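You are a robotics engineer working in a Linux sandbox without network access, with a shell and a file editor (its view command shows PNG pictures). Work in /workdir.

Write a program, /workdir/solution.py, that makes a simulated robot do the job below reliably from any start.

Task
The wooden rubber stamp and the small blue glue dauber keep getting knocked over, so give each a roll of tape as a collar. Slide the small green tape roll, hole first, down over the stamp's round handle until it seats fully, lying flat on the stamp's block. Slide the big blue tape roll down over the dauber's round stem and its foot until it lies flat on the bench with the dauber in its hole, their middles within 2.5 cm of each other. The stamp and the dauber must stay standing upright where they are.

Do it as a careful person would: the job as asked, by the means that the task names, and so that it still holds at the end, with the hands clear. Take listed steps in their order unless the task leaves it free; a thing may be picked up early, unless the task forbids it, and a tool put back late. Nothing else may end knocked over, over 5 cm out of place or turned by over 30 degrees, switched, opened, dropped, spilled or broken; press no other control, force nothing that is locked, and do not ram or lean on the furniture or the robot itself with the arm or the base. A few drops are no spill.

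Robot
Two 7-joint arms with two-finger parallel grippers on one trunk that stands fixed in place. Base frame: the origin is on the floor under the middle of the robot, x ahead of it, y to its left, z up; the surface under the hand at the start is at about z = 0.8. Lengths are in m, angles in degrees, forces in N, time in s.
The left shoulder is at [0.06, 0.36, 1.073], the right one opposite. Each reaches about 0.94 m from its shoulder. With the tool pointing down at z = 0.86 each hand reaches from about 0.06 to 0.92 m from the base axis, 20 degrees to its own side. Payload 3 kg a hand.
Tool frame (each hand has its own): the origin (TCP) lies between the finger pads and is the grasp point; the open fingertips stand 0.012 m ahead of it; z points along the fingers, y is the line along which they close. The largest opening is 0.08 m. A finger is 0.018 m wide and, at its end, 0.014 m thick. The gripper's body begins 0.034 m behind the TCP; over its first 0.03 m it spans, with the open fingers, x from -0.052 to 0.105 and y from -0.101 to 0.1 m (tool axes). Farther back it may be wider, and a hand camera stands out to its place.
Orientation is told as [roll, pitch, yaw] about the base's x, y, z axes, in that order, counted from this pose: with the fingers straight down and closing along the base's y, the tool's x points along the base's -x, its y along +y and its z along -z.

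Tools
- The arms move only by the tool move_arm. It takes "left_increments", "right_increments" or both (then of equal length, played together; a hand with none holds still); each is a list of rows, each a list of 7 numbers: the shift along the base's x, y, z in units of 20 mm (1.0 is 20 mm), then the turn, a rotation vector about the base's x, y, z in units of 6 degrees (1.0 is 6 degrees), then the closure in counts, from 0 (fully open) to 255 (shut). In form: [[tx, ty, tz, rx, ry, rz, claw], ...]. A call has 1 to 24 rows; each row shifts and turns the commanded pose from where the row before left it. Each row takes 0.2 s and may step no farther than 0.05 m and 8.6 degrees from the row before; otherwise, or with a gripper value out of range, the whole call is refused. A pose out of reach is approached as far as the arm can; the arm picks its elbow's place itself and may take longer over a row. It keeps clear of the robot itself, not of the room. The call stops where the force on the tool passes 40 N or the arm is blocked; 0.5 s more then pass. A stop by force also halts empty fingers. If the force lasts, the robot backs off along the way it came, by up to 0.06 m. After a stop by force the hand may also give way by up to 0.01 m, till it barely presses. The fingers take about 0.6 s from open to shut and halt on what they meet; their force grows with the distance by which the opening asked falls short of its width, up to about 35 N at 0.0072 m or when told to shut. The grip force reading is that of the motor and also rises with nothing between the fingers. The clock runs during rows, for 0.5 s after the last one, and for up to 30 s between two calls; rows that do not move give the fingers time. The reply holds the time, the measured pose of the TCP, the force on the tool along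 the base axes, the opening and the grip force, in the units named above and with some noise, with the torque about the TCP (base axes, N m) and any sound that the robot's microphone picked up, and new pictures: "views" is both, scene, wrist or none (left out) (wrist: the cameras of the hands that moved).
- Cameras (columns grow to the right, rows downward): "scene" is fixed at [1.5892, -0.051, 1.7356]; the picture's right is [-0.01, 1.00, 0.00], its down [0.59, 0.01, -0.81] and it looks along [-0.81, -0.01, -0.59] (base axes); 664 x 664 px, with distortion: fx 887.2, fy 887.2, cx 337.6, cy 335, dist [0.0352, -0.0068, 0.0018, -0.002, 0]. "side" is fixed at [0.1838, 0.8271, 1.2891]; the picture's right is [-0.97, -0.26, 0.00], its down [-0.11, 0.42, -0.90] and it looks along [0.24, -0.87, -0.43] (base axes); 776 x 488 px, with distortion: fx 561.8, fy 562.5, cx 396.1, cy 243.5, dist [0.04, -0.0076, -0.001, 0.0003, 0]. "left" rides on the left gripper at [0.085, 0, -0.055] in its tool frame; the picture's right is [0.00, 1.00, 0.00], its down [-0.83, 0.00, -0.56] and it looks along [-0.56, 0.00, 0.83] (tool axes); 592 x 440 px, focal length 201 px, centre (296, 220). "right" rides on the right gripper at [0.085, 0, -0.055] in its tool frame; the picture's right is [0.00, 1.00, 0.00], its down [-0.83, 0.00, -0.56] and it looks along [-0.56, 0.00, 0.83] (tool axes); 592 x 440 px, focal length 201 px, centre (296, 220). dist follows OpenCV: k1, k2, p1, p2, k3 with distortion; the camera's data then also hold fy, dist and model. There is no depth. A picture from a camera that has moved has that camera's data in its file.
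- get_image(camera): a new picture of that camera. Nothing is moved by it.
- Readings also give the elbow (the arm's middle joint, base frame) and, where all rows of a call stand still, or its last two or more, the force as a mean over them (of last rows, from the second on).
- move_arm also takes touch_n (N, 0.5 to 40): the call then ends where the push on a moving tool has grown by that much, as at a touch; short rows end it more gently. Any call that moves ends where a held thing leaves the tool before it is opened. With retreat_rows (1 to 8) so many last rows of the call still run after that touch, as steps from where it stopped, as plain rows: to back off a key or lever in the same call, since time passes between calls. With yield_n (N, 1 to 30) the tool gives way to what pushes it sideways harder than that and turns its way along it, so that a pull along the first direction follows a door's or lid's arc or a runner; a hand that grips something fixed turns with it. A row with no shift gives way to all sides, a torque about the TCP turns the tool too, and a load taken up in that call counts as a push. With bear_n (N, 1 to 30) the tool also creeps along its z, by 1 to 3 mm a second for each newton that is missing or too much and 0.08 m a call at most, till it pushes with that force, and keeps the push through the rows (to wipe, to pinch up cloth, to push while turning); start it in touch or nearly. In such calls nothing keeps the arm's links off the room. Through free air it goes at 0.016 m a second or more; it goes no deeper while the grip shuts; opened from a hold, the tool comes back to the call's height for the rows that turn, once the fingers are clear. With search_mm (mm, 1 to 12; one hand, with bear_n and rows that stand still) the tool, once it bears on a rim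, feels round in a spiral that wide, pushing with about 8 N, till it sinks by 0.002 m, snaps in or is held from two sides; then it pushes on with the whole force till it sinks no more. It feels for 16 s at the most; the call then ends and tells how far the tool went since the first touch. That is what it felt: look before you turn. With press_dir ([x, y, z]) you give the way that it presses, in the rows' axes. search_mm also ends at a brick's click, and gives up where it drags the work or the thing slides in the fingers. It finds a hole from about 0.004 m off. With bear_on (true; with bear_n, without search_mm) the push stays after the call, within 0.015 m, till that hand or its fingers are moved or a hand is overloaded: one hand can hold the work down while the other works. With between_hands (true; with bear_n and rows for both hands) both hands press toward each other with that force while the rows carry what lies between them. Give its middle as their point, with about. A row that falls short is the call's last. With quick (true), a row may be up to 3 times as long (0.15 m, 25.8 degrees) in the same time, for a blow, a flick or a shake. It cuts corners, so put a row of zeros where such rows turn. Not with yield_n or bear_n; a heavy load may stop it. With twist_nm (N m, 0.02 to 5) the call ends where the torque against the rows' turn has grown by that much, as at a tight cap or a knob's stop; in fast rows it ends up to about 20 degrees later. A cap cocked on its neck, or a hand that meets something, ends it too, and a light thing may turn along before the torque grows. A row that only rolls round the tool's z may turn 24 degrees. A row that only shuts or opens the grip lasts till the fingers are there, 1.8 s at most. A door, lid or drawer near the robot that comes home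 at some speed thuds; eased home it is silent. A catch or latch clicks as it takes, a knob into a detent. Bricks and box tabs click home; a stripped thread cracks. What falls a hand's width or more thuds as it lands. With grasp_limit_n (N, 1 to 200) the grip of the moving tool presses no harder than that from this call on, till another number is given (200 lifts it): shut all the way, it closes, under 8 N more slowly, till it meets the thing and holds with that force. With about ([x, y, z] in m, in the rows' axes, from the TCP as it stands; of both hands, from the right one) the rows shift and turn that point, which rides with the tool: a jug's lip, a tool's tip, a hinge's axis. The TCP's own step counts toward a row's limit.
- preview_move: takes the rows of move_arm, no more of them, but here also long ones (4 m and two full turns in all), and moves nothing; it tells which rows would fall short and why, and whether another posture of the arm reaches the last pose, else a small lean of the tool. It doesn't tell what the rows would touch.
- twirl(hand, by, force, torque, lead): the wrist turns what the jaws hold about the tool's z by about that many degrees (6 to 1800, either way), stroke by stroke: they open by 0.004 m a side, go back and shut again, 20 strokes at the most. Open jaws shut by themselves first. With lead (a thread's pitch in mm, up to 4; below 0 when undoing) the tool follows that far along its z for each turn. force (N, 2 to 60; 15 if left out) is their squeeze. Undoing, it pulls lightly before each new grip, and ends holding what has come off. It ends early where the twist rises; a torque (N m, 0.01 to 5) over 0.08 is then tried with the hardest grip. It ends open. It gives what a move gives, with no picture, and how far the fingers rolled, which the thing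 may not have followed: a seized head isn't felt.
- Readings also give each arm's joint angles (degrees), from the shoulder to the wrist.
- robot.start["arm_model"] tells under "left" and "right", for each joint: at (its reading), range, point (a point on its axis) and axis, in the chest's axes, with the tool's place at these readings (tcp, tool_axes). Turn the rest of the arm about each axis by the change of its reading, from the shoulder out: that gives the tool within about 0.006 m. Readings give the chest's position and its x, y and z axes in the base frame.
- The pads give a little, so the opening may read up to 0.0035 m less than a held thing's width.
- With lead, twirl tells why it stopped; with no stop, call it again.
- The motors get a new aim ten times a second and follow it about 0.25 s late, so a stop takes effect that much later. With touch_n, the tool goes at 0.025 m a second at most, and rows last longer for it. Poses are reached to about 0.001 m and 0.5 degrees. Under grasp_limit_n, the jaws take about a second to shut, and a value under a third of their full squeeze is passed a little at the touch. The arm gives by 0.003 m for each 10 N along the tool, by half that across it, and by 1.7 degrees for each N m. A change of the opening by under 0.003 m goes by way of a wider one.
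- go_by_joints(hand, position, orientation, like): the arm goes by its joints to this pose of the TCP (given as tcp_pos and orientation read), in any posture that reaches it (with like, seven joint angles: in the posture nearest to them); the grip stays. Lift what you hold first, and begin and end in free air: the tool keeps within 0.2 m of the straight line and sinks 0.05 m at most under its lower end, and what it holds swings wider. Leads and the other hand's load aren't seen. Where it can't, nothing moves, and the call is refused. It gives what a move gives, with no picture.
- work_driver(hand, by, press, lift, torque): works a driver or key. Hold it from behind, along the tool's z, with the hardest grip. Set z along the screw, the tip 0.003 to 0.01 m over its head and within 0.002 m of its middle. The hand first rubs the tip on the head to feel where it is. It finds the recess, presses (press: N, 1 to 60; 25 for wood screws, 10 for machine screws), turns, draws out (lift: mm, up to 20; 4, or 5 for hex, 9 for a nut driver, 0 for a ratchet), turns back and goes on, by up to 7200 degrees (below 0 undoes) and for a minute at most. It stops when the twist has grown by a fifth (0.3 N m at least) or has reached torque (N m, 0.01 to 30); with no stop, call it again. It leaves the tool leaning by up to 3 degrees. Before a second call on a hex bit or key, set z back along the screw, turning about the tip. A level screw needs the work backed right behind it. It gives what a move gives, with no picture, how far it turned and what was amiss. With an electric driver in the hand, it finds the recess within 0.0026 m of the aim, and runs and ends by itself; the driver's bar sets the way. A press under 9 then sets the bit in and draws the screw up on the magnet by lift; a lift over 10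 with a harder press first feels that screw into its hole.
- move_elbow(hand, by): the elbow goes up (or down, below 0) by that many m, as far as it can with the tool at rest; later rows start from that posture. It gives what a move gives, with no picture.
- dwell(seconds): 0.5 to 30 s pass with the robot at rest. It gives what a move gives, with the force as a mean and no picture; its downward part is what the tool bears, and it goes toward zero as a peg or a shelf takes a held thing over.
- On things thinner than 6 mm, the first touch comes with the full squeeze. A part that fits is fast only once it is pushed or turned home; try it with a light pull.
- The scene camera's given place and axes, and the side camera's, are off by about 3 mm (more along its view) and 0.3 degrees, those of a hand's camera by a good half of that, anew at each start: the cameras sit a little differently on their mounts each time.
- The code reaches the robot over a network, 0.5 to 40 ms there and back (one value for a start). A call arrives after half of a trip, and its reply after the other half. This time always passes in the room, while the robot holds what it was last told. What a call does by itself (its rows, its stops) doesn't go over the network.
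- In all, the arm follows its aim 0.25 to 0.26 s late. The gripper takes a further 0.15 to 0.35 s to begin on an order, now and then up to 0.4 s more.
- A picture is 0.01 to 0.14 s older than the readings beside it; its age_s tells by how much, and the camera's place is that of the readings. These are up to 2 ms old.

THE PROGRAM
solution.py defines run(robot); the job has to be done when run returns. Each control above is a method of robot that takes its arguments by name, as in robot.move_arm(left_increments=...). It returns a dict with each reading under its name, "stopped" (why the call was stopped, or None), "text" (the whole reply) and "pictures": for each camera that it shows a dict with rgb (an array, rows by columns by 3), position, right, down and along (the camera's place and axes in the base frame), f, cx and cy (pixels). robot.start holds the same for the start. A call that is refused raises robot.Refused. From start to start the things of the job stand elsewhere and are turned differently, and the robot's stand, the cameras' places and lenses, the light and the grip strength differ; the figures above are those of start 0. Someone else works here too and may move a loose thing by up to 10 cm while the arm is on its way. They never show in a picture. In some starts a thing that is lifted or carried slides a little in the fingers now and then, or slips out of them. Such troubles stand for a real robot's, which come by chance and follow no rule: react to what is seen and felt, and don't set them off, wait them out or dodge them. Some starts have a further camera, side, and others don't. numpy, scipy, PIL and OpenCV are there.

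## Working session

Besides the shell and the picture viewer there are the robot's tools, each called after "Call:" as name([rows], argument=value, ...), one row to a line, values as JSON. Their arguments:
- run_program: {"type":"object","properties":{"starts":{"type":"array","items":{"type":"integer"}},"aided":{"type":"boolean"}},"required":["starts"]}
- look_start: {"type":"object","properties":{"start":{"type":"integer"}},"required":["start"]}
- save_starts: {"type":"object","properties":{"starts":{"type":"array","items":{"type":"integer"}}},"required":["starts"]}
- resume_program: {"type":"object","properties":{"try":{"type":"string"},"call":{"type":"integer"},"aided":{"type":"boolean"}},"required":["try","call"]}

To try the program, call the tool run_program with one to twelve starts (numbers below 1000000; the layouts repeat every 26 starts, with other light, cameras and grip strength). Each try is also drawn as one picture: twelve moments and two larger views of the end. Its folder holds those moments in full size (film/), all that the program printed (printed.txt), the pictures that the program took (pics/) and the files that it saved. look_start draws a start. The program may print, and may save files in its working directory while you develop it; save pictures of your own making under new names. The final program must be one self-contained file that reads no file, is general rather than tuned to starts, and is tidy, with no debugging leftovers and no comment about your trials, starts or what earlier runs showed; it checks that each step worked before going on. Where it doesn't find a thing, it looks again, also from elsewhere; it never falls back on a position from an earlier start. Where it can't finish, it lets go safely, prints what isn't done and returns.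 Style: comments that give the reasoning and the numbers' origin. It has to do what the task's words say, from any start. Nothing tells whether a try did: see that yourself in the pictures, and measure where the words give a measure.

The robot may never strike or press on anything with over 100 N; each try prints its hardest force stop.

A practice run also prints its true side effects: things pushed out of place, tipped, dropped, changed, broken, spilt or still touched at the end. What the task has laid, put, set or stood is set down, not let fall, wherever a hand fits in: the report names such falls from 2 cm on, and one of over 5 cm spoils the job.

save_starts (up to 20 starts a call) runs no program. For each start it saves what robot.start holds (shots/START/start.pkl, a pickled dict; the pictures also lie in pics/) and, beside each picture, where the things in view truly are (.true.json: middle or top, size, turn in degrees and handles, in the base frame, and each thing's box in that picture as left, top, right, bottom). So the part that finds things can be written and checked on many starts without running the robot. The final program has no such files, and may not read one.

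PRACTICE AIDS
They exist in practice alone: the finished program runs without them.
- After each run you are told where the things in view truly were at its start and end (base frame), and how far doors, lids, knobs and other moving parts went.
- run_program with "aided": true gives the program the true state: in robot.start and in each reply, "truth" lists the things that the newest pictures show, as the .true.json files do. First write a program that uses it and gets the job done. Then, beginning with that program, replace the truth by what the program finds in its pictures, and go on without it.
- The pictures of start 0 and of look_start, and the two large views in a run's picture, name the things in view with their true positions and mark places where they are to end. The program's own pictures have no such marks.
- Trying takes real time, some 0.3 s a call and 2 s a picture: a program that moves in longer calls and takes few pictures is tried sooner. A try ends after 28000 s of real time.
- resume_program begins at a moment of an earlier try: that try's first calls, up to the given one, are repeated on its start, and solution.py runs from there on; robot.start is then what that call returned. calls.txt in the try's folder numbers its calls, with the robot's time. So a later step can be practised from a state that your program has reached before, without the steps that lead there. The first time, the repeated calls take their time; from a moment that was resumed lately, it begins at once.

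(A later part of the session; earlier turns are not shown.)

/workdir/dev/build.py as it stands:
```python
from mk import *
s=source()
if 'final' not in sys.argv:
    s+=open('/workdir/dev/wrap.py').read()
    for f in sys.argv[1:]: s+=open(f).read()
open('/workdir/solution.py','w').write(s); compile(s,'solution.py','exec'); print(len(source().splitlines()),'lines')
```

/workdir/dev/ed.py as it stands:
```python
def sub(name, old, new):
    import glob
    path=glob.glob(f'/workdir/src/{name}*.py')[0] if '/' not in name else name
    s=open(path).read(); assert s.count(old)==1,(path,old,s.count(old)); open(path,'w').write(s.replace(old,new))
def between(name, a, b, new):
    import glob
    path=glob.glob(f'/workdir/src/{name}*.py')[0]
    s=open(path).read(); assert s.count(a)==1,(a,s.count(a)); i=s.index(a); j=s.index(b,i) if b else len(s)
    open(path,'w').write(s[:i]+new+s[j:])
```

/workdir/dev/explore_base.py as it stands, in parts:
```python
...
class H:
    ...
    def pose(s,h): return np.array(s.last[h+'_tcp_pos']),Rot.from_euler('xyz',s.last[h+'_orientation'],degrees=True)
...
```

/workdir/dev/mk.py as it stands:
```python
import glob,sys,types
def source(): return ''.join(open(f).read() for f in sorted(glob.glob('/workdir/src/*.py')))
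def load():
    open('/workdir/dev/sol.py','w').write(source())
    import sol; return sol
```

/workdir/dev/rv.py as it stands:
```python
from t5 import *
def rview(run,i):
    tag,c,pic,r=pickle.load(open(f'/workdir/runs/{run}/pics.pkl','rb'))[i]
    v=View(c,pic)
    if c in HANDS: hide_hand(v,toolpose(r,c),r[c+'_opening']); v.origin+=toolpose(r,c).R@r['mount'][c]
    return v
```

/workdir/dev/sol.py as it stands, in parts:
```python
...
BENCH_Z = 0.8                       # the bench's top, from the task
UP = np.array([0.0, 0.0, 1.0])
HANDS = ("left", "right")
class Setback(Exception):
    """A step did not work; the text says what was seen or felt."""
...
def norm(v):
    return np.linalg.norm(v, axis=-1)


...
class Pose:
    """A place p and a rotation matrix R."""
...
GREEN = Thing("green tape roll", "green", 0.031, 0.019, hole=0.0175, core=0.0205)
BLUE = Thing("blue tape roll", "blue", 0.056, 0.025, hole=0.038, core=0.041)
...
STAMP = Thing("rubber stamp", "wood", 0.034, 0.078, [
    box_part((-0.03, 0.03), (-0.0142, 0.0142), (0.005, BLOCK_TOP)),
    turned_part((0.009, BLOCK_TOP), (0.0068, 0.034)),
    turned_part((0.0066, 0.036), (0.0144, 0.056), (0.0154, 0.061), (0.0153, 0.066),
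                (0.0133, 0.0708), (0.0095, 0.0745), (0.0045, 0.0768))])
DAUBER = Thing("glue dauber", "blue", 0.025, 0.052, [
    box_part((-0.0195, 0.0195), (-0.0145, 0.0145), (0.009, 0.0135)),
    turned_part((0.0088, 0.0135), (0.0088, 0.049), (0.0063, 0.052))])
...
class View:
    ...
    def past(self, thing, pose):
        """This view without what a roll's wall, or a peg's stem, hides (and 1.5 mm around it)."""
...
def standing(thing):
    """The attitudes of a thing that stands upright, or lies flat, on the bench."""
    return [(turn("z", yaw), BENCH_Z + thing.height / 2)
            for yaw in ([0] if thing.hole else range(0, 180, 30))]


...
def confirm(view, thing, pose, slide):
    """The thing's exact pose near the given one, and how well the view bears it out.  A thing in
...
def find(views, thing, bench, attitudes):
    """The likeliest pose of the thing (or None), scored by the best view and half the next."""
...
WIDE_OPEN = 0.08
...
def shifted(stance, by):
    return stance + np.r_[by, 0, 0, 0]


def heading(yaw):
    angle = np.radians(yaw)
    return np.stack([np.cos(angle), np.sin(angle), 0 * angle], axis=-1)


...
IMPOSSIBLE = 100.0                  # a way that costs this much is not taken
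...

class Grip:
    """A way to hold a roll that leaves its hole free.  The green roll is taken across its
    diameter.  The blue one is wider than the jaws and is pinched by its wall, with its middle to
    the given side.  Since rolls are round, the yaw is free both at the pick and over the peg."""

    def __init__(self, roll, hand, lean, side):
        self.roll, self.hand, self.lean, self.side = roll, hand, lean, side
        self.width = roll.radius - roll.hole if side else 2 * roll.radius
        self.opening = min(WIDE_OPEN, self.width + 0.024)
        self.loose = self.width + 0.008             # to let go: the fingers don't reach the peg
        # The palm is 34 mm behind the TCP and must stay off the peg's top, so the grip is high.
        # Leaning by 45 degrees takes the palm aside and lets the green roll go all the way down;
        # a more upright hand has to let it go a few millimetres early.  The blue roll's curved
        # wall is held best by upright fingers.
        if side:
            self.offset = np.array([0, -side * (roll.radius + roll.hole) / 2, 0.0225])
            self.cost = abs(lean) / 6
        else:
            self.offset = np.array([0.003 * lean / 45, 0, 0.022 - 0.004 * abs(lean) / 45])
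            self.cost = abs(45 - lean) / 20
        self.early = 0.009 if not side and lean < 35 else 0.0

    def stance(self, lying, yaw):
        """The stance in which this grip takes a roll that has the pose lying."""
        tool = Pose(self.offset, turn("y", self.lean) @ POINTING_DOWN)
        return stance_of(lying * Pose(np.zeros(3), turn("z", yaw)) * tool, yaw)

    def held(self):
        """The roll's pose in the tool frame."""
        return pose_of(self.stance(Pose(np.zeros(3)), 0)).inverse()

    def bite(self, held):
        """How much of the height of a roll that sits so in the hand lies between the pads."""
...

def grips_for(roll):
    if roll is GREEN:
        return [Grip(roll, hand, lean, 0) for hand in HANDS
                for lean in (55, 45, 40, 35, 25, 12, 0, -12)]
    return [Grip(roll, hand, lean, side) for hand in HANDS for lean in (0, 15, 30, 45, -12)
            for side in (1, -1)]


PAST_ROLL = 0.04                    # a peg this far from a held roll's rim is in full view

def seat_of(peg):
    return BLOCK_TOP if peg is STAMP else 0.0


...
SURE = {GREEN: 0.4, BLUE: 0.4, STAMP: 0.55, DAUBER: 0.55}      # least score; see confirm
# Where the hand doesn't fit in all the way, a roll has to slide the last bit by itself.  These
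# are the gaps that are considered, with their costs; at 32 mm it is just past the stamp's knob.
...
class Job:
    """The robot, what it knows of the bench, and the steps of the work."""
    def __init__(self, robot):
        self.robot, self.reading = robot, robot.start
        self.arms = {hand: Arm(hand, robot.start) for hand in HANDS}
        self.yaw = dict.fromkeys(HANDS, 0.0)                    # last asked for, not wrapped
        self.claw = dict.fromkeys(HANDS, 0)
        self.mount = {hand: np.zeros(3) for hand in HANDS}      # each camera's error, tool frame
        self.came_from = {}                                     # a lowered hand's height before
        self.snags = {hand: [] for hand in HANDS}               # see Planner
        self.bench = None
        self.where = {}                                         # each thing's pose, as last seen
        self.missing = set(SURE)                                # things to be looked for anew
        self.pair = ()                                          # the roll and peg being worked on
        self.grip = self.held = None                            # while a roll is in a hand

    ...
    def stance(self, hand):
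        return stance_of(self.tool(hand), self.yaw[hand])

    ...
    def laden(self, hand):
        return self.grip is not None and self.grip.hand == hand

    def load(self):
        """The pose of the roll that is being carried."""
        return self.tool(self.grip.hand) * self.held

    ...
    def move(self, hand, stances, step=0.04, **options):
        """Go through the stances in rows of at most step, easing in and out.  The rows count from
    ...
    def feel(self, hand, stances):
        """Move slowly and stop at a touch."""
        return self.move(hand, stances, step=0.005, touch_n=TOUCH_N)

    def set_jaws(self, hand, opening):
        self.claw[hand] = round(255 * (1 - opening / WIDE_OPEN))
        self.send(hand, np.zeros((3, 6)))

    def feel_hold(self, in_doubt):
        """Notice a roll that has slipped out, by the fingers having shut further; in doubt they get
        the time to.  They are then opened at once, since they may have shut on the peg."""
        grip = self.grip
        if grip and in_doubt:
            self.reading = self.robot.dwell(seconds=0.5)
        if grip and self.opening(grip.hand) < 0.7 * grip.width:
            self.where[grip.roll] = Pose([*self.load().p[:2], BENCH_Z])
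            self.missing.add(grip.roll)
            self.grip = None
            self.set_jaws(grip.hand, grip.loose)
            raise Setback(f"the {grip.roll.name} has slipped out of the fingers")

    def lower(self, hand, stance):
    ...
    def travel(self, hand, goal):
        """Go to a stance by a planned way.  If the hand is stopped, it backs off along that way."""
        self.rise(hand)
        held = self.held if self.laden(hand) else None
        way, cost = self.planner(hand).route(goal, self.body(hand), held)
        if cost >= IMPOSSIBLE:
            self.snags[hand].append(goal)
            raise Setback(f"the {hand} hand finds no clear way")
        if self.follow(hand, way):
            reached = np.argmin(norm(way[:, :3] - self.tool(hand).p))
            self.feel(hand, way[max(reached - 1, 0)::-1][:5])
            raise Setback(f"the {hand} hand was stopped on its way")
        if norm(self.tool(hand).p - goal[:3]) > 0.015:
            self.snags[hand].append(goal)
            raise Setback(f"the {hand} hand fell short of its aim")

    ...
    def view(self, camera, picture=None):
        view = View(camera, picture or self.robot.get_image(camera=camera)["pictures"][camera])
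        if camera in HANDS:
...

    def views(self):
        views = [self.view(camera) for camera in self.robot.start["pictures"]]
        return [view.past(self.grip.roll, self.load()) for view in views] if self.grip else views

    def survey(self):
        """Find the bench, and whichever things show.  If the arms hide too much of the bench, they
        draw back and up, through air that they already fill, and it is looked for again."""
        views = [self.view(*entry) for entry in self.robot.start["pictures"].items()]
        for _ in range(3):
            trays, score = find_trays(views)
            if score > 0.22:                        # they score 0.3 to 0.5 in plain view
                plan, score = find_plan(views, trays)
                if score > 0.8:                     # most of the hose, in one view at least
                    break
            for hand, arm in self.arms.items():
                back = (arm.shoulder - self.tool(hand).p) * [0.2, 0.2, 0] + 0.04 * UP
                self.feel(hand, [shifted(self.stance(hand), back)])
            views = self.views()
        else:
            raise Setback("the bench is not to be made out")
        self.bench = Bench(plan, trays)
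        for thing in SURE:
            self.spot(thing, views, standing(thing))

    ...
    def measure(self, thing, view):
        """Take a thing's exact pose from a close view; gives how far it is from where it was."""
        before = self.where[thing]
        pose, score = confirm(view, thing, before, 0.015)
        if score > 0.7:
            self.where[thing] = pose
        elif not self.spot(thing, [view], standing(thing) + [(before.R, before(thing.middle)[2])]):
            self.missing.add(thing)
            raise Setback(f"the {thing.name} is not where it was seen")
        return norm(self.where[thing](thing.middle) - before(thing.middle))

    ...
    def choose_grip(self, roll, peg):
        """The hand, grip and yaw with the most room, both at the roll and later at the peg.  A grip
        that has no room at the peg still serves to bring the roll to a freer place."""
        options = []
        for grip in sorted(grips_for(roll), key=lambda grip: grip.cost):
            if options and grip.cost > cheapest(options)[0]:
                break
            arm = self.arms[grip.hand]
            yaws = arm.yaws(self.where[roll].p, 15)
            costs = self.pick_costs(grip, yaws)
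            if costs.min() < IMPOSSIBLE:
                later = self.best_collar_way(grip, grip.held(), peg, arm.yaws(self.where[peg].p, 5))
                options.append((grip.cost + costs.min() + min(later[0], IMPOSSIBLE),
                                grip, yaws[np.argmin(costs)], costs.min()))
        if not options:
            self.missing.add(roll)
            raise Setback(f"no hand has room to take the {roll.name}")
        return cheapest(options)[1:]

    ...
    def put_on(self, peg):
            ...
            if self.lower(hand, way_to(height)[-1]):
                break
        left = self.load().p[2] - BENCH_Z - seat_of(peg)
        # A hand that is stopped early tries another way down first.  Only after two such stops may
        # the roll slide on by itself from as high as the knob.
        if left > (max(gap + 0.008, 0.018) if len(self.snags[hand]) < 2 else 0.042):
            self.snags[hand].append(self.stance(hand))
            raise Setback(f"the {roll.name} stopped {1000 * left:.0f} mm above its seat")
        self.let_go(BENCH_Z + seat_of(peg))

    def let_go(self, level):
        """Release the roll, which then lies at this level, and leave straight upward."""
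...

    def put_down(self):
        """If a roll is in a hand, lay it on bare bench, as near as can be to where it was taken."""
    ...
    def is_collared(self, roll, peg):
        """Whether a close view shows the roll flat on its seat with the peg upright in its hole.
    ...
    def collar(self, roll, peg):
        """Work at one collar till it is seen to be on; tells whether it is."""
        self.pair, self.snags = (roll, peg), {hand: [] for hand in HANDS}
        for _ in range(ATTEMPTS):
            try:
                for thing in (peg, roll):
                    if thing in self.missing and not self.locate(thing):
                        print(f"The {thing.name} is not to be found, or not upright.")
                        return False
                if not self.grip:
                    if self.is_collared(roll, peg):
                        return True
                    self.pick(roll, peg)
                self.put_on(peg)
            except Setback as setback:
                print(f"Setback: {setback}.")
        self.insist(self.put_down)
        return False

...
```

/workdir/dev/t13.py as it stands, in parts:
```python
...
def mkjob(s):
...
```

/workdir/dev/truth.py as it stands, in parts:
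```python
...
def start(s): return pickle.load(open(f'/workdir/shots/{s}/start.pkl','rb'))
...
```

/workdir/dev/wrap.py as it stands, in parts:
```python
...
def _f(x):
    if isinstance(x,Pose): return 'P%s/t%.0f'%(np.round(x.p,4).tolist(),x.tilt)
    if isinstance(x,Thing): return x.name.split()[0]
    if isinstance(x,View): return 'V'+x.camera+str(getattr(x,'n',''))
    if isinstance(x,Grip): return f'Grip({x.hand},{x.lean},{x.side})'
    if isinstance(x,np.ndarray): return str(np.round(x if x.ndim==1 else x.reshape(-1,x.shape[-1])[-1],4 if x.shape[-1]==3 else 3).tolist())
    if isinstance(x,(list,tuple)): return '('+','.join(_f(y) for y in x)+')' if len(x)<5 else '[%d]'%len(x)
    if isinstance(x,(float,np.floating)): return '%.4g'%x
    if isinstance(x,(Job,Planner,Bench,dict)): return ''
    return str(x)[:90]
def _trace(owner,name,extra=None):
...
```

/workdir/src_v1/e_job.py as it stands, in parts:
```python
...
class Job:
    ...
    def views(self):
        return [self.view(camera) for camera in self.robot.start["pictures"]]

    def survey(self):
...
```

View /workdir/dev/s.jpg

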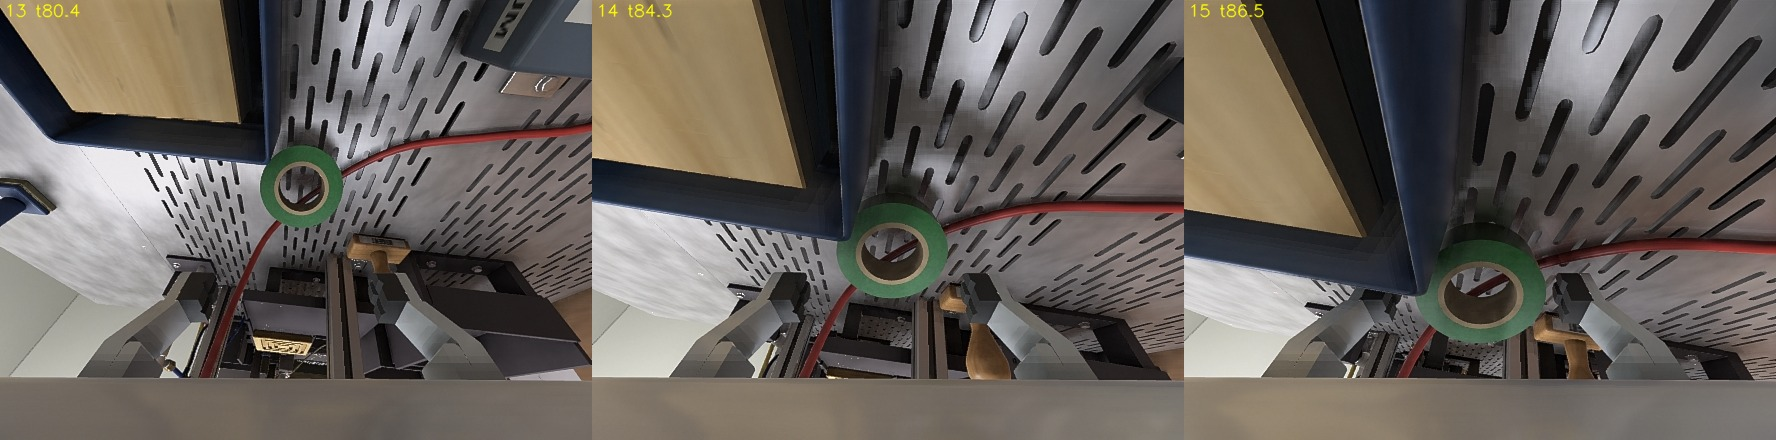

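```bash
cd /workdir; cp -r src src_v2; cd dev; python3 - <<'E'
from ed import *
# measure
sub('e','''        pose, score = confirm(view, thing, before, 0.015)
        if score > 0.7:
            self.where[thing] = pose
        elif not''','''        pose, score = confirm(view, thing, before, 0.015)
        # A thing in deep shadow scores less; that does if it only bears out what is known.
        if score > (CLEARLY if norm(pose.p - before.p) > 0.003 else SURE[thing]):
            self.where[thing] = pose
        elif not''')
sub('e','''                if score > 0.7:
''','''                if score > CLEARLY:
''')
sub('e','''# Where the hand doesn't fit in''','''CLEARLY = 0.7
# Where the hand doesn't fit in''')
# slip near the peg
sub('e','''            self.where[grip.roll] = Pose([*self.load().p[:2], BENCH_Z])
            self.missing.add(grip.roll)
            self.grip = None
            self.set_jaws(grip.hand, grip.loose)
            raise Setback(f"the {grip.roll.name} has slipped out of the fingers")
''','''            roll, peg = self.pair
            self.where[roll] = Pose([*self.load().p[:2], BENCH_Z])
            self.missing.add(roll)
            if norm(self.where[roll].p - self.where[peg].p) < 0.2:      # it may have hit the peg
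                self.missing.add(peg)
                self.home.setdefault(peg, self.where[peg].p)
            self.grip = None
            self.set_jaws(grip.hand, grip.loose)
            raise Setback(f"the {roll.name} has slipped out of the fingers")
''')
sub('e','''        self.pair = ()  ''','''        self.home = {}                                          # a peg's place before a roll fell
        self.pair = ()  ''')
sub('e','''        views = [self.view(camera) for camera in self.robot.start["pictures"]]
        return [view.past(self.grip.roll, self.load()) for view in views] if self.grip else views
''','''        return [self.view(camera) for camera in self.robot.start["pictures"]]
''')
sub('e','''            views = self.views()
            # Among''','''            views, roll = self.views(), self.pair[0]
            if thing is not roll:
                lies = self.load() if self.grip else self.where[roll]
                views = [view.past(roll, lies) for view in views]
            # Among''')
sub('e','for thing in (peg, roll):','for thing in self.pair:')
sub('e','''                    if self.is_collared(roll, peg):
''','''                    if self.is_collared(roll, peg) and not self.is_dragged(peg):
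''')
sub('e','''        self.let_go(BENCH_Z + seat_of(peg))

''','''        if self.is_dragged(peg):
            self.slide_home(peg)
        self.let_go(BENCH_Z + seat_of(peg))

    def is_dragged(self, peg):
        """Whether a falling roll has taken the dauber along, by more than two cameras may differ.
        The stamp is never slid back: on its narrow rubber sole it would tip."""
        return (peg is DAUBER and peg in self.home
                and norm(self.home[peg] - self.where[peg].p) > 0.018)

    def slide_home(self, peg):
        """Push the dauber back to its place with the roll around its foot, too low to tip it.  The
        foot has 17 mm of play in the hole, so the roll goes that much farther and then back."""
        hand, stands = self.grip.hand, self.where[peg]
        back = (self.home.pop(peg) - stands.p) * [1, 1, 0]
        low = shifted(self.stance(hand), 0.002 * UP)
        beyond = shifted(low, back * (1 + 0.017 / norm(back)))
        if self.feel(hand, [low, beyond, shifted(low, back)]):
            self.missing.add(peg)
        self.where[peg] = Pose(stands.p + back, stands.R)

''')
# wall pinch for the green roll
between('d','class Grip:','    def stance(self, lying','''class Grip:
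    """A way to hold a roll.  The green roll is taken across its diameter (side 0).  The blue one
    is wider than the jaws and is pinched by its wall, with its middle to the given side.  Since
    rolls are round, the yaw is free both at the pick and over the peg."""

    def __init__(self, roll, hand, lean, side):
        self.roll, self.hand, self.lean = roll, hand, lean
        self.width = roll.radius - roll.hole if side else 2 * roll.radius
        self.opening = min(WIDE_OPEN, self.width + 0.024)
        self.loose = self.width + 0.008             # to let go: the fingers don't reach the peg
        # The palm is 34 mm behind the TCP and must stay off the peg's top, so the grip is high.
        if side:
            # A curved wall is held best by upright fingers.  In the green roll the finger leaves
            # no room for the stamp, so there the pinch only serves to fetch it out of a corner.
            self.offset = np.array([0, -side * (roll.radius + roll.hole) / 2, roll.height - 0.0025])
            self.cost = abs(lean) / 6 if roll is BLUE else IMPOSSIBLE
            self.early = 0.0
        else:
            # Leaning by 45 degrees takes the palm aside and lets the roll go all the way down; a
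            # more upright hand has to let it go a few millimetres early.
            self.offset = np.array([0.003 * lean / 45, 0, 0.022 - 0.004 * abs(lean) / 45])
            self.cost = abs(45 - lean) / 20
            self.early = 0.009 if lean < 35 else 0.0

''')
between('d','def grips_for','PAST_ROLL =','''def grips_for(roll):
    holds = list(itertools.product((0, 15, 30, 45, -12), (1, -1)))
    if 2 * roll.radius < WIDE_OPEN:
        holds += [(lean, 0) for lean in (55, 45, 40, 35, 25, 12, 0, -12)]
    return [Grip(roll, hand, lean, side) for hand in HANDS for lean, side in holds]


''')
sub('e','''options.append((grip.cost + costs.min() + min(later[0], IMPOSSIBLE),''','''options.append((costs.min() + min(grip.cost + later[0], IMPOSSIBLE),''')
sub('e','''            if cost >= IMPOSSIBLE:
                self.put_down()''','''            if grip.cost + cost >= IMPOSSIBLE:
                self.put_down()''')
sub('/workdir/dev/wrap.py',"{x.side})","{x.offset[1]:.2f})")
E
cat > t25.py <<'E'
from rv import *
from t13 import mkjob
import re,glob
# can the peg be found inside its collar?
def test(run,s,idx,peg,roll,rp):
    J=mkjob(s%26); vs=[rview(run,i).past(roll,Pose(rp)) for i in idx]
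    p,sc=find(vs,peg,J.bench,standing(peg)); return f"{sc:.2f}/{norm((p.p-rp)[:2])*1e3:.0f}" if p else '-'
for idx in ([34,35,36,37],[34],[35],[37],[39],[40]): print(idx,test('015_start9',9,idx,DAUBER,BLUE,[.3872,.1792,.8]))
for d in sorted(glob.glob('/workdir/runs/014*')):
    run=d.split('/')[-1]; s=int(run.split('start')[1]); P=pickle.load(open(d+'/pics.pkl','rb')); o=run
    last=[i for i,p in enumerate(P) if p[0]==P[-1][0] and p[1] not in HANDS]
    for l in open(d+'/log.txt'):
        m=re.search(r'\.confirm V[a-z]+(\d+)',l)
        if m: i=int(m[1])
        m=re.search(r'is_collared +(\w+) \w+ -> True P(\[[^]]*\])',l)
        if m:
            T,R=(STAMP,GREEN) if m[1]=='green' else (DAUBER,BLUE); rp=np.array(eval(m[2]))
            o+=f' | {m[1]} close {test(run,s,[i],T,R,rp)} fixed{len(last)} {test(run,s,last,T,R,rp)}'
    print(o)
E
export OMP_NUM_THREADS=1 OPENBLAS_NUM_THREADS=1; timeout 560 python3 t25.py
```

```text
[34, 35, 36, 37] 0.94/14
[34] 0.23/378
[35] 0.94/14
[37] -
[39] 0.87/14
[40] 0.33/8
014_start104 | green close - fixed2 0.51/19 | blue close 0.73/7 fixed2 -
014_start106 | green close - fixed2 0.28/1 | blue close 0.74/8 fixed2 0.76/5
014_start108 | green close - fixed2 - | blue close 0.91/7 fixed2 0.86/6
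014_start109 | green close - fixed2 0.60/17 | blue close 0.84/7 fixed2 0.77/4
014_start115 | green close - fixed2 - | blue close 0.88/10 fixed2 0.71/12
014_start122 | green close - fixed2 0.57/9 | blue close 0.76/8 fixed2 0.27/381
014_start124 | green close - fixed2 0.21/13 | blue close 0.83/9 fixed2 -
014_start126 | green close 0.48/1 fixed2 0.50/4 | blue close 0.91/8 fixed2 0.81/10
014_start127 | green close - fixed2 - | blue close 0.88/9 fixed2 -
014_start19 | green close - fixed2 0.61/14 | blue close 0.60/7 fixed2 0.68/14
014_start24 | green close - fixed2 0.28/3 | blue close 0.87/8 fixed2 0.61/10
014_start25 | green close - fixed2 - | blue close 0.82/7 fixed2 -
```

```bash
cd /workdir/dev; python3 - <<'E'
from ed import *
sub('e','''            if norm(self.where[roll].p - self.where[peg].p) < 0.2:      # it may have hit the peg
''','''            # The big roll is heavy enough to take the dauber along, if it falls near it.
            if peg is DAUBER and norm(self.where[roll].p - self.where[peg].p) < 0.2:
''')
sub('e','''            views, roll = self.views(), self.pair[0]
            if thing is not roll:
                lies = self.load() if self.grip else self.where[roll]
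                views = [view.past(roll, lies) for view in views]
''','''            views = self.views()
            if thing is DAUBER:                     # which has the colour of its roll
                lies = self.load() if self.grip else self.where[BLUE]
                views = [view.past(BLUE, lies) for view in views]
''')
between('e','    def is_dragged','    def slide_home','''    def is_dragged(self, peg):
        """Whether a falling roll has taken the peg along, by more than two cameras may differ."""
        return peg in self.home and norm(self.home[peg] - self.where[peg].p) > 0.018

''')
E
cat > x21.py <<'E'

# ===== practice only: let each roll go once, over or next to its peg =====
_dropped=set()
_of=Job.follow; _ol=Job.lower
def _rng(s): return np.random.default_rng(int(abs(s.robot.start['pictures']['scene']['position'][0])*1e5)+len(_dropped))
def _drop(s,hand):
    _dropped.add(s.grip.roll)
    print('TEST drop',s.grip.roll.name,(s.load().p-s.where[s.pair[1]].p).round(3))
    s.set_jaws(hand,s.grip.loose); s.reading[hand+'_opening']=0; s.feel_hold(False)
def _lower(s,hand,stance):
    if s.laden(hand) and s.grip.roll not in _dropped:
        r=_rng(s); d=r.choice([0,1,1])*r.uniform(0.003,s.grip.roll.radius)
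        s.move(hand,[shifted(s.stance(hand),d*heading(s.stance(hand)[3]))]); _drop(s,hand)
    return _ol(s,hand,stance)
Job.lower=_lower
_trace(Job,'slide_home')
E
cd ..; python3 dev/build.py dev/x21.py
```

```text
1443 lines
```

Call:
run_program(starts=[1,3,4,7,10,14,15,23])

```text
start 1: the program ran to its end; ended at 121 s after 88 calls; force stops 0; side effects: none; picture: runs/016_start1/film.png
truly, at the start (base frame, m): insulating tape middle [0.439, -0.233, 0.809], turned -81.0 degrees; rubber stamp middle [0.514, -0.382, 0.839], turned 127.0 degrees; masking tape middle [0.451, 0.078, 0.812], turned -154.0 degrees; pine blank middle [0.619, -0.038, 0.834], turned -89.0 degrees; pine blank middle [0.62, -0.036, 0.822], turned -90.0 degrees; pine blank middle [0.62, -0.038, 0.81], turned -88.0 degrees; blue parts box middle [0.62, -0.095, 0.822], turned -90.0 degrees; pine blank middle [0.622, -0.153, 0.834], turned -88.0 degrees; pine blank middle [0.621, -0.153, 0.822], turned -88.0 degrees; pine blank middle [0.622, -0.153, 0.81], turned -90.0 degrees; cork pad middle [0.615, 0.115, 0.811], turned -90.0 degrees; cork pad middle [0.616, 0.113, 0.808], turned -93.0 degrees; cork pad middle [0.615, 0.116, 0.805], turned -88.0 degrees; green cork tray middle [0.615, 0.115, 0.809], turned -90.0 degrees; cork glue pot middle [0.743, -0.06, 0.815], turned -90.0 degrees; press platen middle [0.701, -0.443, 0.946], slid to -0.0 (shut 0.0, open 0.07)
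truly, at the end (base frame, m): insulating tape middle [0.509, -0.389, 0.826], turned -57.0 degrees; rubber stamp middle [0.51, -0.388, 0.839], turned 132.0 degrees; masking tape middle [0.365, -0.282, 0.812], turned 150.0 degrees
truly, parts that move: press platen slides from 0 (shut) to 70 (open) mm: -0 at the start, -0 to -0 on the way, -0 at the end; clamp pad slides from 0 (shut) to 30 (open) mm: -0 at the start, -0 to -0 on the way, -0 at the end; fittings drawer slides from 0 (shut) to 340 (open) mm: 0 at the start, 0 to 0 on the way, 0 at the end; packing drawer slides from 0 (shut) to 340 (open) mm: 0 at the start, 0 to 0 on the way, 0 at the end; tools drawer slides from 0 (shut) to 340 (open) mm: 0 at the start, 0 to 0 on the way, 0 at the end
TEST drop green tape roll [0.006 0.023 0.098]
Setback: the green tape roll has slipped out of the fingers.
TEST drop blue tape roll [0.007 0.001 0.072]
Setback: the blue tape roll has slipped out of the fingers.
Done: the green tape roll around the rubber stamp.
Done: the blue tape roll around the glue dauber.

start 3: the program ran to its end; ended at 144 s after 101 calls; force stops 0; side effects: masking tape was dropped, not set down; picture: runs/016_start3/film.png
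truly, at the start (base frame, m): insulating tape middle [0.52, -0.216, 0.809], turned -105.0 degrees; rubber stamp middle [0.538, -0.125, 0.839], turned 157.0 degrees; masking tape middle [0.481, 0.19, 0.812], turned -110.0 degrees; steel bench top top [0.738, 0.025, 0.8], turned -90.0 degrees; press platen middle [0.751, -0.343, 0.946], slid to -0.0 (shut 0.0, open 0.07); blue glue dauber middle [0.506, 0.058, 0.826], turned -90.0 degrees; cork pad middle [0.665, 0.197, 0.811], turned -90.0 degrees; cork pad middle [0.666, 0.195, 0.808], turned -93.0 degrees; cork pad middle [0.665, 0.198, 0.805], turned -88.0 degrees; green cork tray middle [0.665, 0.197, 0.809], turned -90.0 degrees; pine blank middle [0.669, 0.044, 0.834], turned -89.0 degrees; clamp pad middle [0.627, -0.434, 0.83], slid to -0.0 (shut 0.0, open 0.03); pine blank middle [0.672, -0.071, 0.834], turned -88.0 degrees; pine blank middle [0.67, 0.046, 0.822], turned -91.0 degrees; pine blank middle [0.671, -0.071, 0.822], turned -88.0 degrees; pine blank middle [0.67, 0.044, 0.81], turned -88.0 degrees
truly, at the end (base frame, m): insulating tape middle [0.537, -0.125, 0.826], turned 35.0 degrees; rubber stamp middle [0.538, -0.125, 0.839], turned 157.0 degrees; masking tape middle [0.487, 0.057, 0.812], turned 168.0 degrees; steel bench top top [0.738, 0.025, 0.8], turned -90.0 degrees
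truly, parts that move: press platen slides from 0 (shut) to 70 (open) mm: -0 at the start, -0 to -0 on the way, -0 at the end; clamp pad slides from 0 (shut) to 30 (open) mm: -0 at the start, -0 to -0 on the way, -0 at the end; fittings drawer slides from 0 (shut) to 340 (open) mm: 0 at the start, 0 to 0 on the way, 0 at the end; packing drawer slides from 0 (shut) to 340 (open) mm: 0 at the start, 0 to 0 on the way, 0 at the end; tools drawer slides from 0 (shut) to 340 (open) mm: 0 at the start, 0 to 0 on the way, 0 at the end
Setback: the green tape roll has slipped out of the fingers.
TEST drop green tape roll [-0.018 -0.008  0.094]
Setback: the green tape roll has slipped out of the fingers.
TEST drop blue tape roll [-0.019 -0.014  0.071]
Setback: the blue tape roll has slipped out of the fingers.
Done: the green tape roll around the rubber stamp.
Done: the blue tape roll around the glue dauber.

start 4: the program ran to its end; ended at 81 s after 57 calls; force stops 0; side effects: masking tape was dropped, not set down; picture: runs/016_start4/film.png
truly, at the start (base frame, m): insulating tape middle [0.378, -0.161, 0.809], turned 15.0 degrees; rubber stamp middle [0.479, -0.199, 0.839], turned -78.0 degrees; masking tape middle [0.396, 0.152, 0.812], turned 95.0 degrees; steel bench top top [0.738, -0.025, 0.8], turned -90.0 degrees; press platen middle [0.751, -0.393, 0.946], slid to -0.0 (shut 0.0, open 0.07); pine blank middle [0.669, 0.043, 0.834], turned -89.0 degrees; cork pad middle [0.665, 0.196, 0.811], turned -90.0 degrees; cork pad middle [0.666, 0.194, 0.808], turned -93.0 degrees; cork pad middle [0.665, 0.197, 0.805], turned -88.0 degrees; green cork tray middle [0.665, 0.196, 0.809], turned -90.0 degrees; pine blank middle [0.67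, 0.045, 0.822], turned -91.0 degrees; pine blank middle [0.67, 0.043, 0.81], turned -88.0 degrees; green feed lever middle [0.913, 0.155, 0.883], turned to -25.0 degrees (shut -25.0, open 25.0); blue transfer lever middle [0.913, 0.095, 0.883], turned to -25.0 degrees (shut -25.0, open 25.0); pine blank middle [0.672, -0.072, 0.834], turned -88.0 degrees; blue parts box middle [0.67, -0.014, 0.822], turned -90.0 degrees
truly, at the end (base frame, m): insulating tape middle [0.474, -0.201, 0.826], turned 18.0 degrees; rubber stamp middle [0.479, -0.199, 0.839], turned -78.0 degrees; masking tape middle [0.382, -0.018, 0.812], turned 94.0 degrees; steel bench top top [0.738, -0.025, 0.8], turned -90.0 degrees
truly, parts that move: press platen slides from 0 (shut) to 70 (open) mm: -0 at the start, -0 to -0 on the way, -0 at the end; green feed lever turns from -25 (shut) to 25 (open) degrees: -25 at the start, -25 to -25 on the way, -25 at the end; blue transfer lever turns from -25 (shut) to 25 (open) degrees: -25 at the start, -25 to -25 on the way, -25 at the end; fittings drawer slides from 0 (shut) to 340 (open) mm: 0 at the start, 0 to 0 on the way, 0 at the end; packing drawer slides from 0 (shut) to 340 (open) mm: 0 at the start, 0 to 0 on the way, 0 at the end; clamp pad slides from 0 (shut) to 30 (open) mm: -0 at the start, -0 to -0 on the way, -0 at the end; tools drawer slides from 0 (shut) to 340 (open) mm: 0 at the start, 0 to 0 on the way, 0 at the end
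TEST drop green tape roll [-0.    -0.001  0.099]
Setback: the green tape roll has slipped out of the fingers.
TEST drop blue tape roll [0.01  0.001 0.072]
Setback: the blue tape roll has slipped out of the fingers.
Done: the green tape roll around the rubber stamp.
Done: the blue tape roll around the glue dauber.

start 7: the program ran to its end; ended at 307 s after 142 calls; force stops 0; side effects: masking tape was dropped, not set down; picture: runs/016_start7/film.png
truly, at the start (base frame, m): insulating tape middle [0.552, -0.466, 0.809], turned -170.0 degrees; rubber stamp middle [0.549, -0.248, 0.839], turned -73.0 degrees; masking tape middle [0.458, 0.161, 0.812], turned 4.0 degrees; steel bench top top [0.738, -0.025, 0.8], turned -90.0 degrees; blue glue dauber middle [0.517, -0.035, 0.826], turned -90.0 degrees; pine blank middle [0.669, 0.028, 0.834], turned -89.0 degrees; press platen middle [0.751, -0.393, 0.946], slid to -0.0 (shut 0.0, open 0.07); pine blank middle [0.67, 0.03, 0.822], turned -90.0 degrees; pine blank middle [0.67, 0.028, 0.81], turned -88.0 degrees; blue parts box middle [0.67, -0.029, 0.822], turned -90.0 degrees; pine blank middle [0.672, -0.087, 0.834], turned -88.0 degrees; pine blank middle [0.671, -0.087, 0.822], turned -88.0 degrees; clamp pad middle [0.627, -0.484, 0.83], slid to -0.0 (shut 0.0, open 0.03); pine blank middle [0.672, -0.087, 0.81], turned -90.0 degrees; cork pad middle [0.665, 0.181, 0.811], turned -90.0 degrees; cork pad middle [0.666, 0.179, 0.808], turned -93.0 degrees
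truly, at the end (base frame, m): insulating tape middle [0.551, -0.272, 0.847], turned 168.0 degrees; rubber stamp middle [0.549, -0.245, 0.839], turned -73.0 degrees; masking tape middle [0.513, -0.031, 0.812], turned 10.0 degrees; steel bench top top [0.738, -0.025, 0.8], turned -90.0 degrees
truly, parts that move: press platen slides from 0 (shut) to 70 (open) mm: -0 at the start, -0 to -0 on the way, -0 at the end; clamp pad slides from 0 (shut) to 30 (open) mm: -0 at the start, -0 to -0 on the way, -0 at the end; transfer pusher slides from 0 (shut) to 122 (open) mm: -0 at the start, -0 to -0 on the way, -0 at the end; fittings drawer slides from 0 (shut) to 340 (open) mm: 0 at the start, 0 to 0 on the way, 0 at the end; packing drawer slides from 0 (shut) to 340 (open) mm: 0 at the start, 0 to 0 on the way, 0 at the end; black vacuum lever turns from -25 (shut) to 25 (open) degrees: -25 at the start, -25 to -25 on the way, -25 at the end; tools drawer slides from 0 (shut) to 340 (open) mm: 0 at the start, 0 to 0 on the way, 0 at the end; stock drawer slides from 0 (shut) to 340 (open) mm: 0 at the start, 0 to 0 on the way, 0 at the end
TEST drop green tape roll [-0.    -0.013  0.098]
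Setback: the green tape roll has slipped out of the fingers.
Setback: there is less room at the green tape roll than it seemed from afar.
Setback: the hand met something on its way down to the green tape roll.
Setback: there is less room at the green tape roll than it seemed from afar.
Setback: the green tape roll is not where it was seen.
Setback: there is less room at the green tape roll than it seemed from afar.
Setback: there is less room at the green tape roll than it seemed from afar.
Setback: the green tape roll is not where it was seen.
Setback: there is less room at the green tape roll than it seemed from afar.
Setback: there is less room at the green tape roll than it seemed from afar.
Setback: the green tape roll is not where it was seen.
Setback: there is less room at the green tape roll than it seemed from afar.
TEST drop blue tape roll [-0.013 -0.043  0.072]
Setback: the blue tape roll has slipped out of the fingers.
NOT DONE: the green tape roll around the rubber stamp.
Done: the blue tape roll around the glue dauber.

start 10: the program ran to its end; ended at 93 s after 64 calls; force stops 0; side effects: masking tape was dropped, not set down; picture: runs/016_start10/film.png
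truly, at the start (base frame, m): insulating tape middle [0.42, -0.071, 0.809], turned -171.0 degrees; rubber stamp middle [0.666, -0.23, 0.839], turned 50.0 degrees; masking tape middle [0.436, 0.161, 0.812], turned 120.0 degrees; steel bench top top [0.788, 0.025, 0.8], turned -90.0 degrees; cork pad middle [0.715, 0.199, 0.811], turned -90.0 degrees; cork pad middle [0.716, 0.197, 0.808], turned -93.0 degrees; cork pad middle [0.715, 0.2, 0.805], turned -88.0 degrees; green cork tray middle [0.715, 0.199, 0.809], turned -90.0 degrees; clamp pad middle [0.677, -0.434, 0.83], slid to -0.0 (shut 0.0, open 0.03); pine blank middle [0.719, 0.046, 0.834], turned -89.0 degrees; press platen middle [0.801, -0.343, 0.946], slid to -0.0 (shut 0.0, open 0.07); pine blank middle [0.72, 0.048, 0.822], turned -91.0 degrees; pine blank middle [0.72, 0.046, 0.81], turned -88.0 degrees; grooved pine coaster middle [0.705, 0.339, 0.806], turned -82.0 degrees; blue parts box middle [0.72, -0.011, 0.822], turned -90.0 degrees; grooved pine coaster middle [0.819, -0.465, 0.864], turned -90.0 degrees
truly, at the end (base frame, m): insulating tape middle [0.666, -0.23, 0.826], turned 161.0 degrees; rubber stamp middle [0.666, -0.23, 0.839], turned 50.0 degrees; masking tape middle [0.493, -0.108, 0.812], turned 19.0 degrees; steel bench top top [0.788, 0.025, 0.8], turned -90.0 degrees
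truly, parts that move: clamp pad slides from 0 (shut) to 30 (open) mm: -0 at the start, -0 to -0 on the way, -0 at the end; press platen slides from 0 (shut) to 70 (open) mm: -0 at the start, -0 to -0 on the way, -0 at the end; transfer pusher slides from 0 (shut) to 122 (open) mm: -0 at the start, -0 to -0 on the way, -0 at the end; fittings drawer slides from 0 (shut) to 340 (open) mm: 0 at the start, 0 to 0 on the way, 0 at the end; tools drawer slides from 0 (shut) to 340 (open) mm: 0 at the start, 0 to 0 on the way, 0 at the end
TEST drop green tape roll [-0.     0.     0.098]
Setback: the green tape roll has slipped out of the fingers.
TEST drop blue tape roll [-0.007 -0.001  0.072]
Setback: the blue tape roll has slipped out of the fingers.
Done: the green tape roll around the rubber stamp.
Done: the blue tape roll around the glue dauber.

start 14: the program ran to its end; ended at 91 s after 58 calls; force stops 0; side effects: masking tape was dropped, not set down; picture: runs/016_start14/film.png
truly, at the start (base frame, m): insulating tape middle [0.338, -0.298, 0.809], turned 75.0 degrees; rubber stamp middle [0.599, -0.217, 0.839], turned 11.0 degrees; masking tape middle [0.418, 0.155, 0.812], turned -170.0 degrees; steel bench top top [0.738, 0.025, 0.8], turned -90.0 degrees; clamp pad middle [0.627, -0.434, 0.83], slid to -0.0 (shut 0.0, open 0.03); press platen middle [0.751, -0.343, 0.946], slid to -0.0 (shut 0.0, open 0.07); blue glue dauber middle [0.42, -0.231, 0.826], turned -90.0 degrees; pine blank middle [0.672, -0.043, 0.834], turned -88.0 degrees; pine blank middle [0.669, 0.072, 0.834], turned -89.0 degrees; pine blank middle [0.671, -0.043, 0.822], turned -88.0 degrees; pine blank middle [0.67, 0.074, 0.822], turned -90.0 degrees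; blue parts box middle [0.67, 0.015, 0.822], turned -90.0 degrees; pine blank middle [0.672, -0.043, 0.81], turned -90.0 degrees; pine blank middle [0.67, 0.072, 0.81], turned -88.0 degrees; grooved pine coaster middle [0.769, -0.464, 0.864], turned -90.0 degrees; black suction head middle [0.753, -0.595, 0.885], turned -90.0 degrees
truly, at the end (base frame, m): insulating tape middle [0.592, -0.217, 0.826], turned 123.0 degrees; rubber stamp middle [0.601, -0.217, 0.839], turned 15.0 degrees; masking tape middle [0.42, -0.222, 0.812], turned -157.0 degrees
truly, parts that move: clamp pad slides from 0 (shut) to 30 (open) mm: -0 at the start, -0 to -0 on the way, -0 at the end; press platen slides from 0 (shut) to 70 (open) mm: -0 at the start, -0 to -0 on the way, -0 at the end; fittings drawer slides from 0 (shut) to 340 (open) mm: 0 at the start, 0 to 0 on the way, 0 at the end; packing drawer slides from 0 (shut) to 340 (open) mm: 0 at the start, 0 to 0 on the way, 0 at the end
TEST drop green tape roll [-0.004  0.001  0.097]
Setback: the green tape roll has slipped out of the fingers.
TEST drop blue tape roll [ 0.033 -0.04   0.071]
Setback: the blue tape roll has slipped out of the fingers.
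Done: the green tape roll around the rubber stamp.
Done: the blue tape roll around the glue dauber.

start 15: the program ran to its end; ended at 228 s after 167 calls; force stops 0; side effects: none; picture: runs/016_start15/film.png
truly, at the start (base frame, m): insulating tape middle [0.518, -0.181, 0.809], turned -168.0 degrees; rubber stamp middle [0.681, -0.29, 0.839], turned 161.0 degrees; masking tape middle [0.592, 0.349, 0.812], turned -92.0 degrees; steel bench top top [0.838, -0.025, 0.8], turned -90.0 degrees; cork pad middle [0.765, 0.191, 0.811], turned -90.0 degrees; cork pad middle [0.766, 0.189, 0.808], turned -93.0 degrees; cork pad middle [0.765, 0.192, 0.805], turned -88.0 degrees; green cork tray middle [0.765, 0.191, 0.809], turned -90.0 degrees; pine blank middle [0.769, 0.038, 0.834], turned -89.0 degrees; pine blank middle [0.77, 0.04, 0.822], turned -91.0 degrees; blue glue dauber middle [0.491, -0.018, 0.826], turned -90.0 degrees; pine blank middle [0.77, 0.038, 0.81], turned -88.0 degrees; grooved pine coaster middle [0.755, 0.331, 0.806], turned -82.0 degrees; press platen middle [0.851, -0.393, 0.946], slid to -0.0 (shut 0.0, open 0.07); blue parts box middle [0.77, -0.019, 0.822], turned -90.0 degrees; clamp pad middle [0.727, -0.484, 0.83], slid to -0.0 (shut 0.0, open 0.03)
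truly, at the end (base frame, m): insulating tape middle [0.677, -0.302, 0.826], turned -129.0 degrees; rubber stamp middle [0.677, -0.302, 0.839], turned 156.0 degrees; masking tape middle [0.503, -0.018, 0.812], turned -102.0 degrees; steel bench top top [0.838, -0.025, 0.8], turned -90.0 degrees
truly, parts that move: press platen slides from 0 (shut) to 70 (open) mm: -0 at the start, -0 to -0 on the way, -0 at the end; clamp pad slides from 0 (shut) to 30 (open) mm: -0 at the start, -0 to -0 on the way, -0 at the end; fittings drawer slides from 0 (shut) to 340 (open) mm: 0 at the start, 0 to 0 on the way, 0 at the end; packing drawer slides from 0 (shut) to 340 (open) mm: 0 at the start, 0 to 0 on the way, 0 at the end; black vacuum lever turns from -25 (shut) to 25 (open) degrees: -25 at the start, -25 to -25 on the way, -25 at the end; yellow clamp lever turns from -25 (shut) to 25 (open) degrees: -25 at the start, -25 to -25 on the way, -25 at the end; tools drawer slides from 0 (shut) to 340 (open) mm: 0 at the start, 0 to 0 on the way, 0 at the end; stock drawer slides from 0 (shut) to 340 (open) mm: 0 at the start, 0 to 0 on the way, 0 at the end
TEST drop green tape roll [0.011 0.021 0.098]
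Setback: the green tape roll has slipped out of the fingers.
Setback: the blue tape roll has slipped out of the fingers.
Setback: the blue tape roll has slipped out of the fingers.
Setback: the blue tape roll has slipped out of the fingers.
TEST drop blue tape roll [ 0.014 -0.008  0.073]
Setback: the blue tape roll has slipped out of the fingers.
Done: the green tape roll around the rubber stamp.
Done: the blue tape roll around the glue dauber.

start 23: the program ran to its end; ended at 148 s after 100 calls; force stops 0; side effects: masking tape was dropped, not set down; picture: runs/016_start23/film.png
truly, at the start (base frame, m): insulating tape middle [0.508, -0.185, 0.809], turned -48.0 degrees; rubber stamp middle [0.858, -0.133, 0.839], turned 45.0 degrees; masking tape middle [0.41, 0.33, 0.812], turned 166.0 degrees; steel bench top top [0.788, -0.025, 0.8], turned -90.0 degrees; pine blank middle [0.722, -0.084, 0.834], turned -88.0 degrees; blue glue dauber middle [0.492, -0.003, 0.826], turned -90.0 degrees; pine blank middle [0.721, -0.084, 0.822], turned -88.0 degrees; pine blank middle [0.722, -0.084, 0.81], turned -90.0 degrees; cork pad middle [0.715, 0.184, 0.811], turned -90.0 degrees; cork pad middle [0.716, 0.182, 0.808], turned -93.0 degrees; cork pad middle [0.715, 0.185, 0.805], turned -88.0 degrees; green cork tray middle [0.715, 0.184, 0.809], turned -90.0 degrees; pine blank middle [0.719, 0.031, 0.834], turned -89.0 degrees; blue parts box middle [0.72, -0.026, 0.822], turned -90.0 degrees; pine blank middle [0.72, 0.033, 0.822], turned -91.0 degrees; press platen middle [0.801, -0.393, 0.946], slid to -0.0 (shut 0.0, open 0.07)
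truly, at the end (base frame, m): insulating tape middle [0.805, -0.109, 0.831], turned 30.0 degrees; rubber stamp middle [0.859, -0.133, 0.839], turned 45.0 degrees; masking tape middle [0.483, -0.003, 0.812], turned 98.0 degrees; steel bench top top [0.788, -0.025, 0.8], turned -90.0 degrees
truly, parts that move: press platen slides from 0 (shut) to 70 (open) mm: -0 at the start, -0 to -0 on the way, -0 at the end; clamp pad slides from 0 (shut) to 30 (open) mm: -0 at the start, -0 to -0 on the way, -0 at the end; packing drawer slides from 0 (shut) to 340 (open) mm: 0 at the start, 0 to 0 on the way, 0 at the end; black vacuum lever turns from -25 (shut) to 25 (open) degrees: -25 at the start, -25 to -25 on the way, -25 at the end; yellow clamp lever turns from -25 (shut) to 25 (open) degrees: -25 at the start, -25 to -25 on the way, -25 at the end; red press lever turns from -25 (shut) to 25 (open) degrees: -25 at the start, -25 to -25 on the way, -25 at the end; blue transfer lever turns from -25 (shut) to 25 (open) degrees: -25 at the start, -25 to -25 on the way, -25 at the end; tools drawer slides from 0 (shut) to 340 (open) mm: 0 at the start, 0 to 0 on the way, 0 at the end
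TEST drop green tape roll [-0.03   0.004  0.098]
Setback: the green tape roll has slipped out of the fingers.
Setback: no hand has room to take the green tape roll.
Setback: no hand has room to take the green tape roll.
Setback: the green tape roll is not where it was seen.
Setback: no hand has room to take the green tape roll.
Setback: no hand has room to take the green tape roll.
Setback: no hand has room to take the green tape roll.
Setback: no hand has room to take the green tape roll.
Setback: no hand has room to take the green tape roll.
Setback: no hand has room to take the green tape roll.
Setback: no hand has room to take the green tape roll.
Setback: no hand has room to take the green tape roll.
TEST drop blue tape roll [-0.009  0.001  0.071]
Setback: the blue tape roll has slipped out of the fingers.
NOT DONE: the green tape roll around the rubber stamp.
Done: the blue tape roll around the glue dauber.
```

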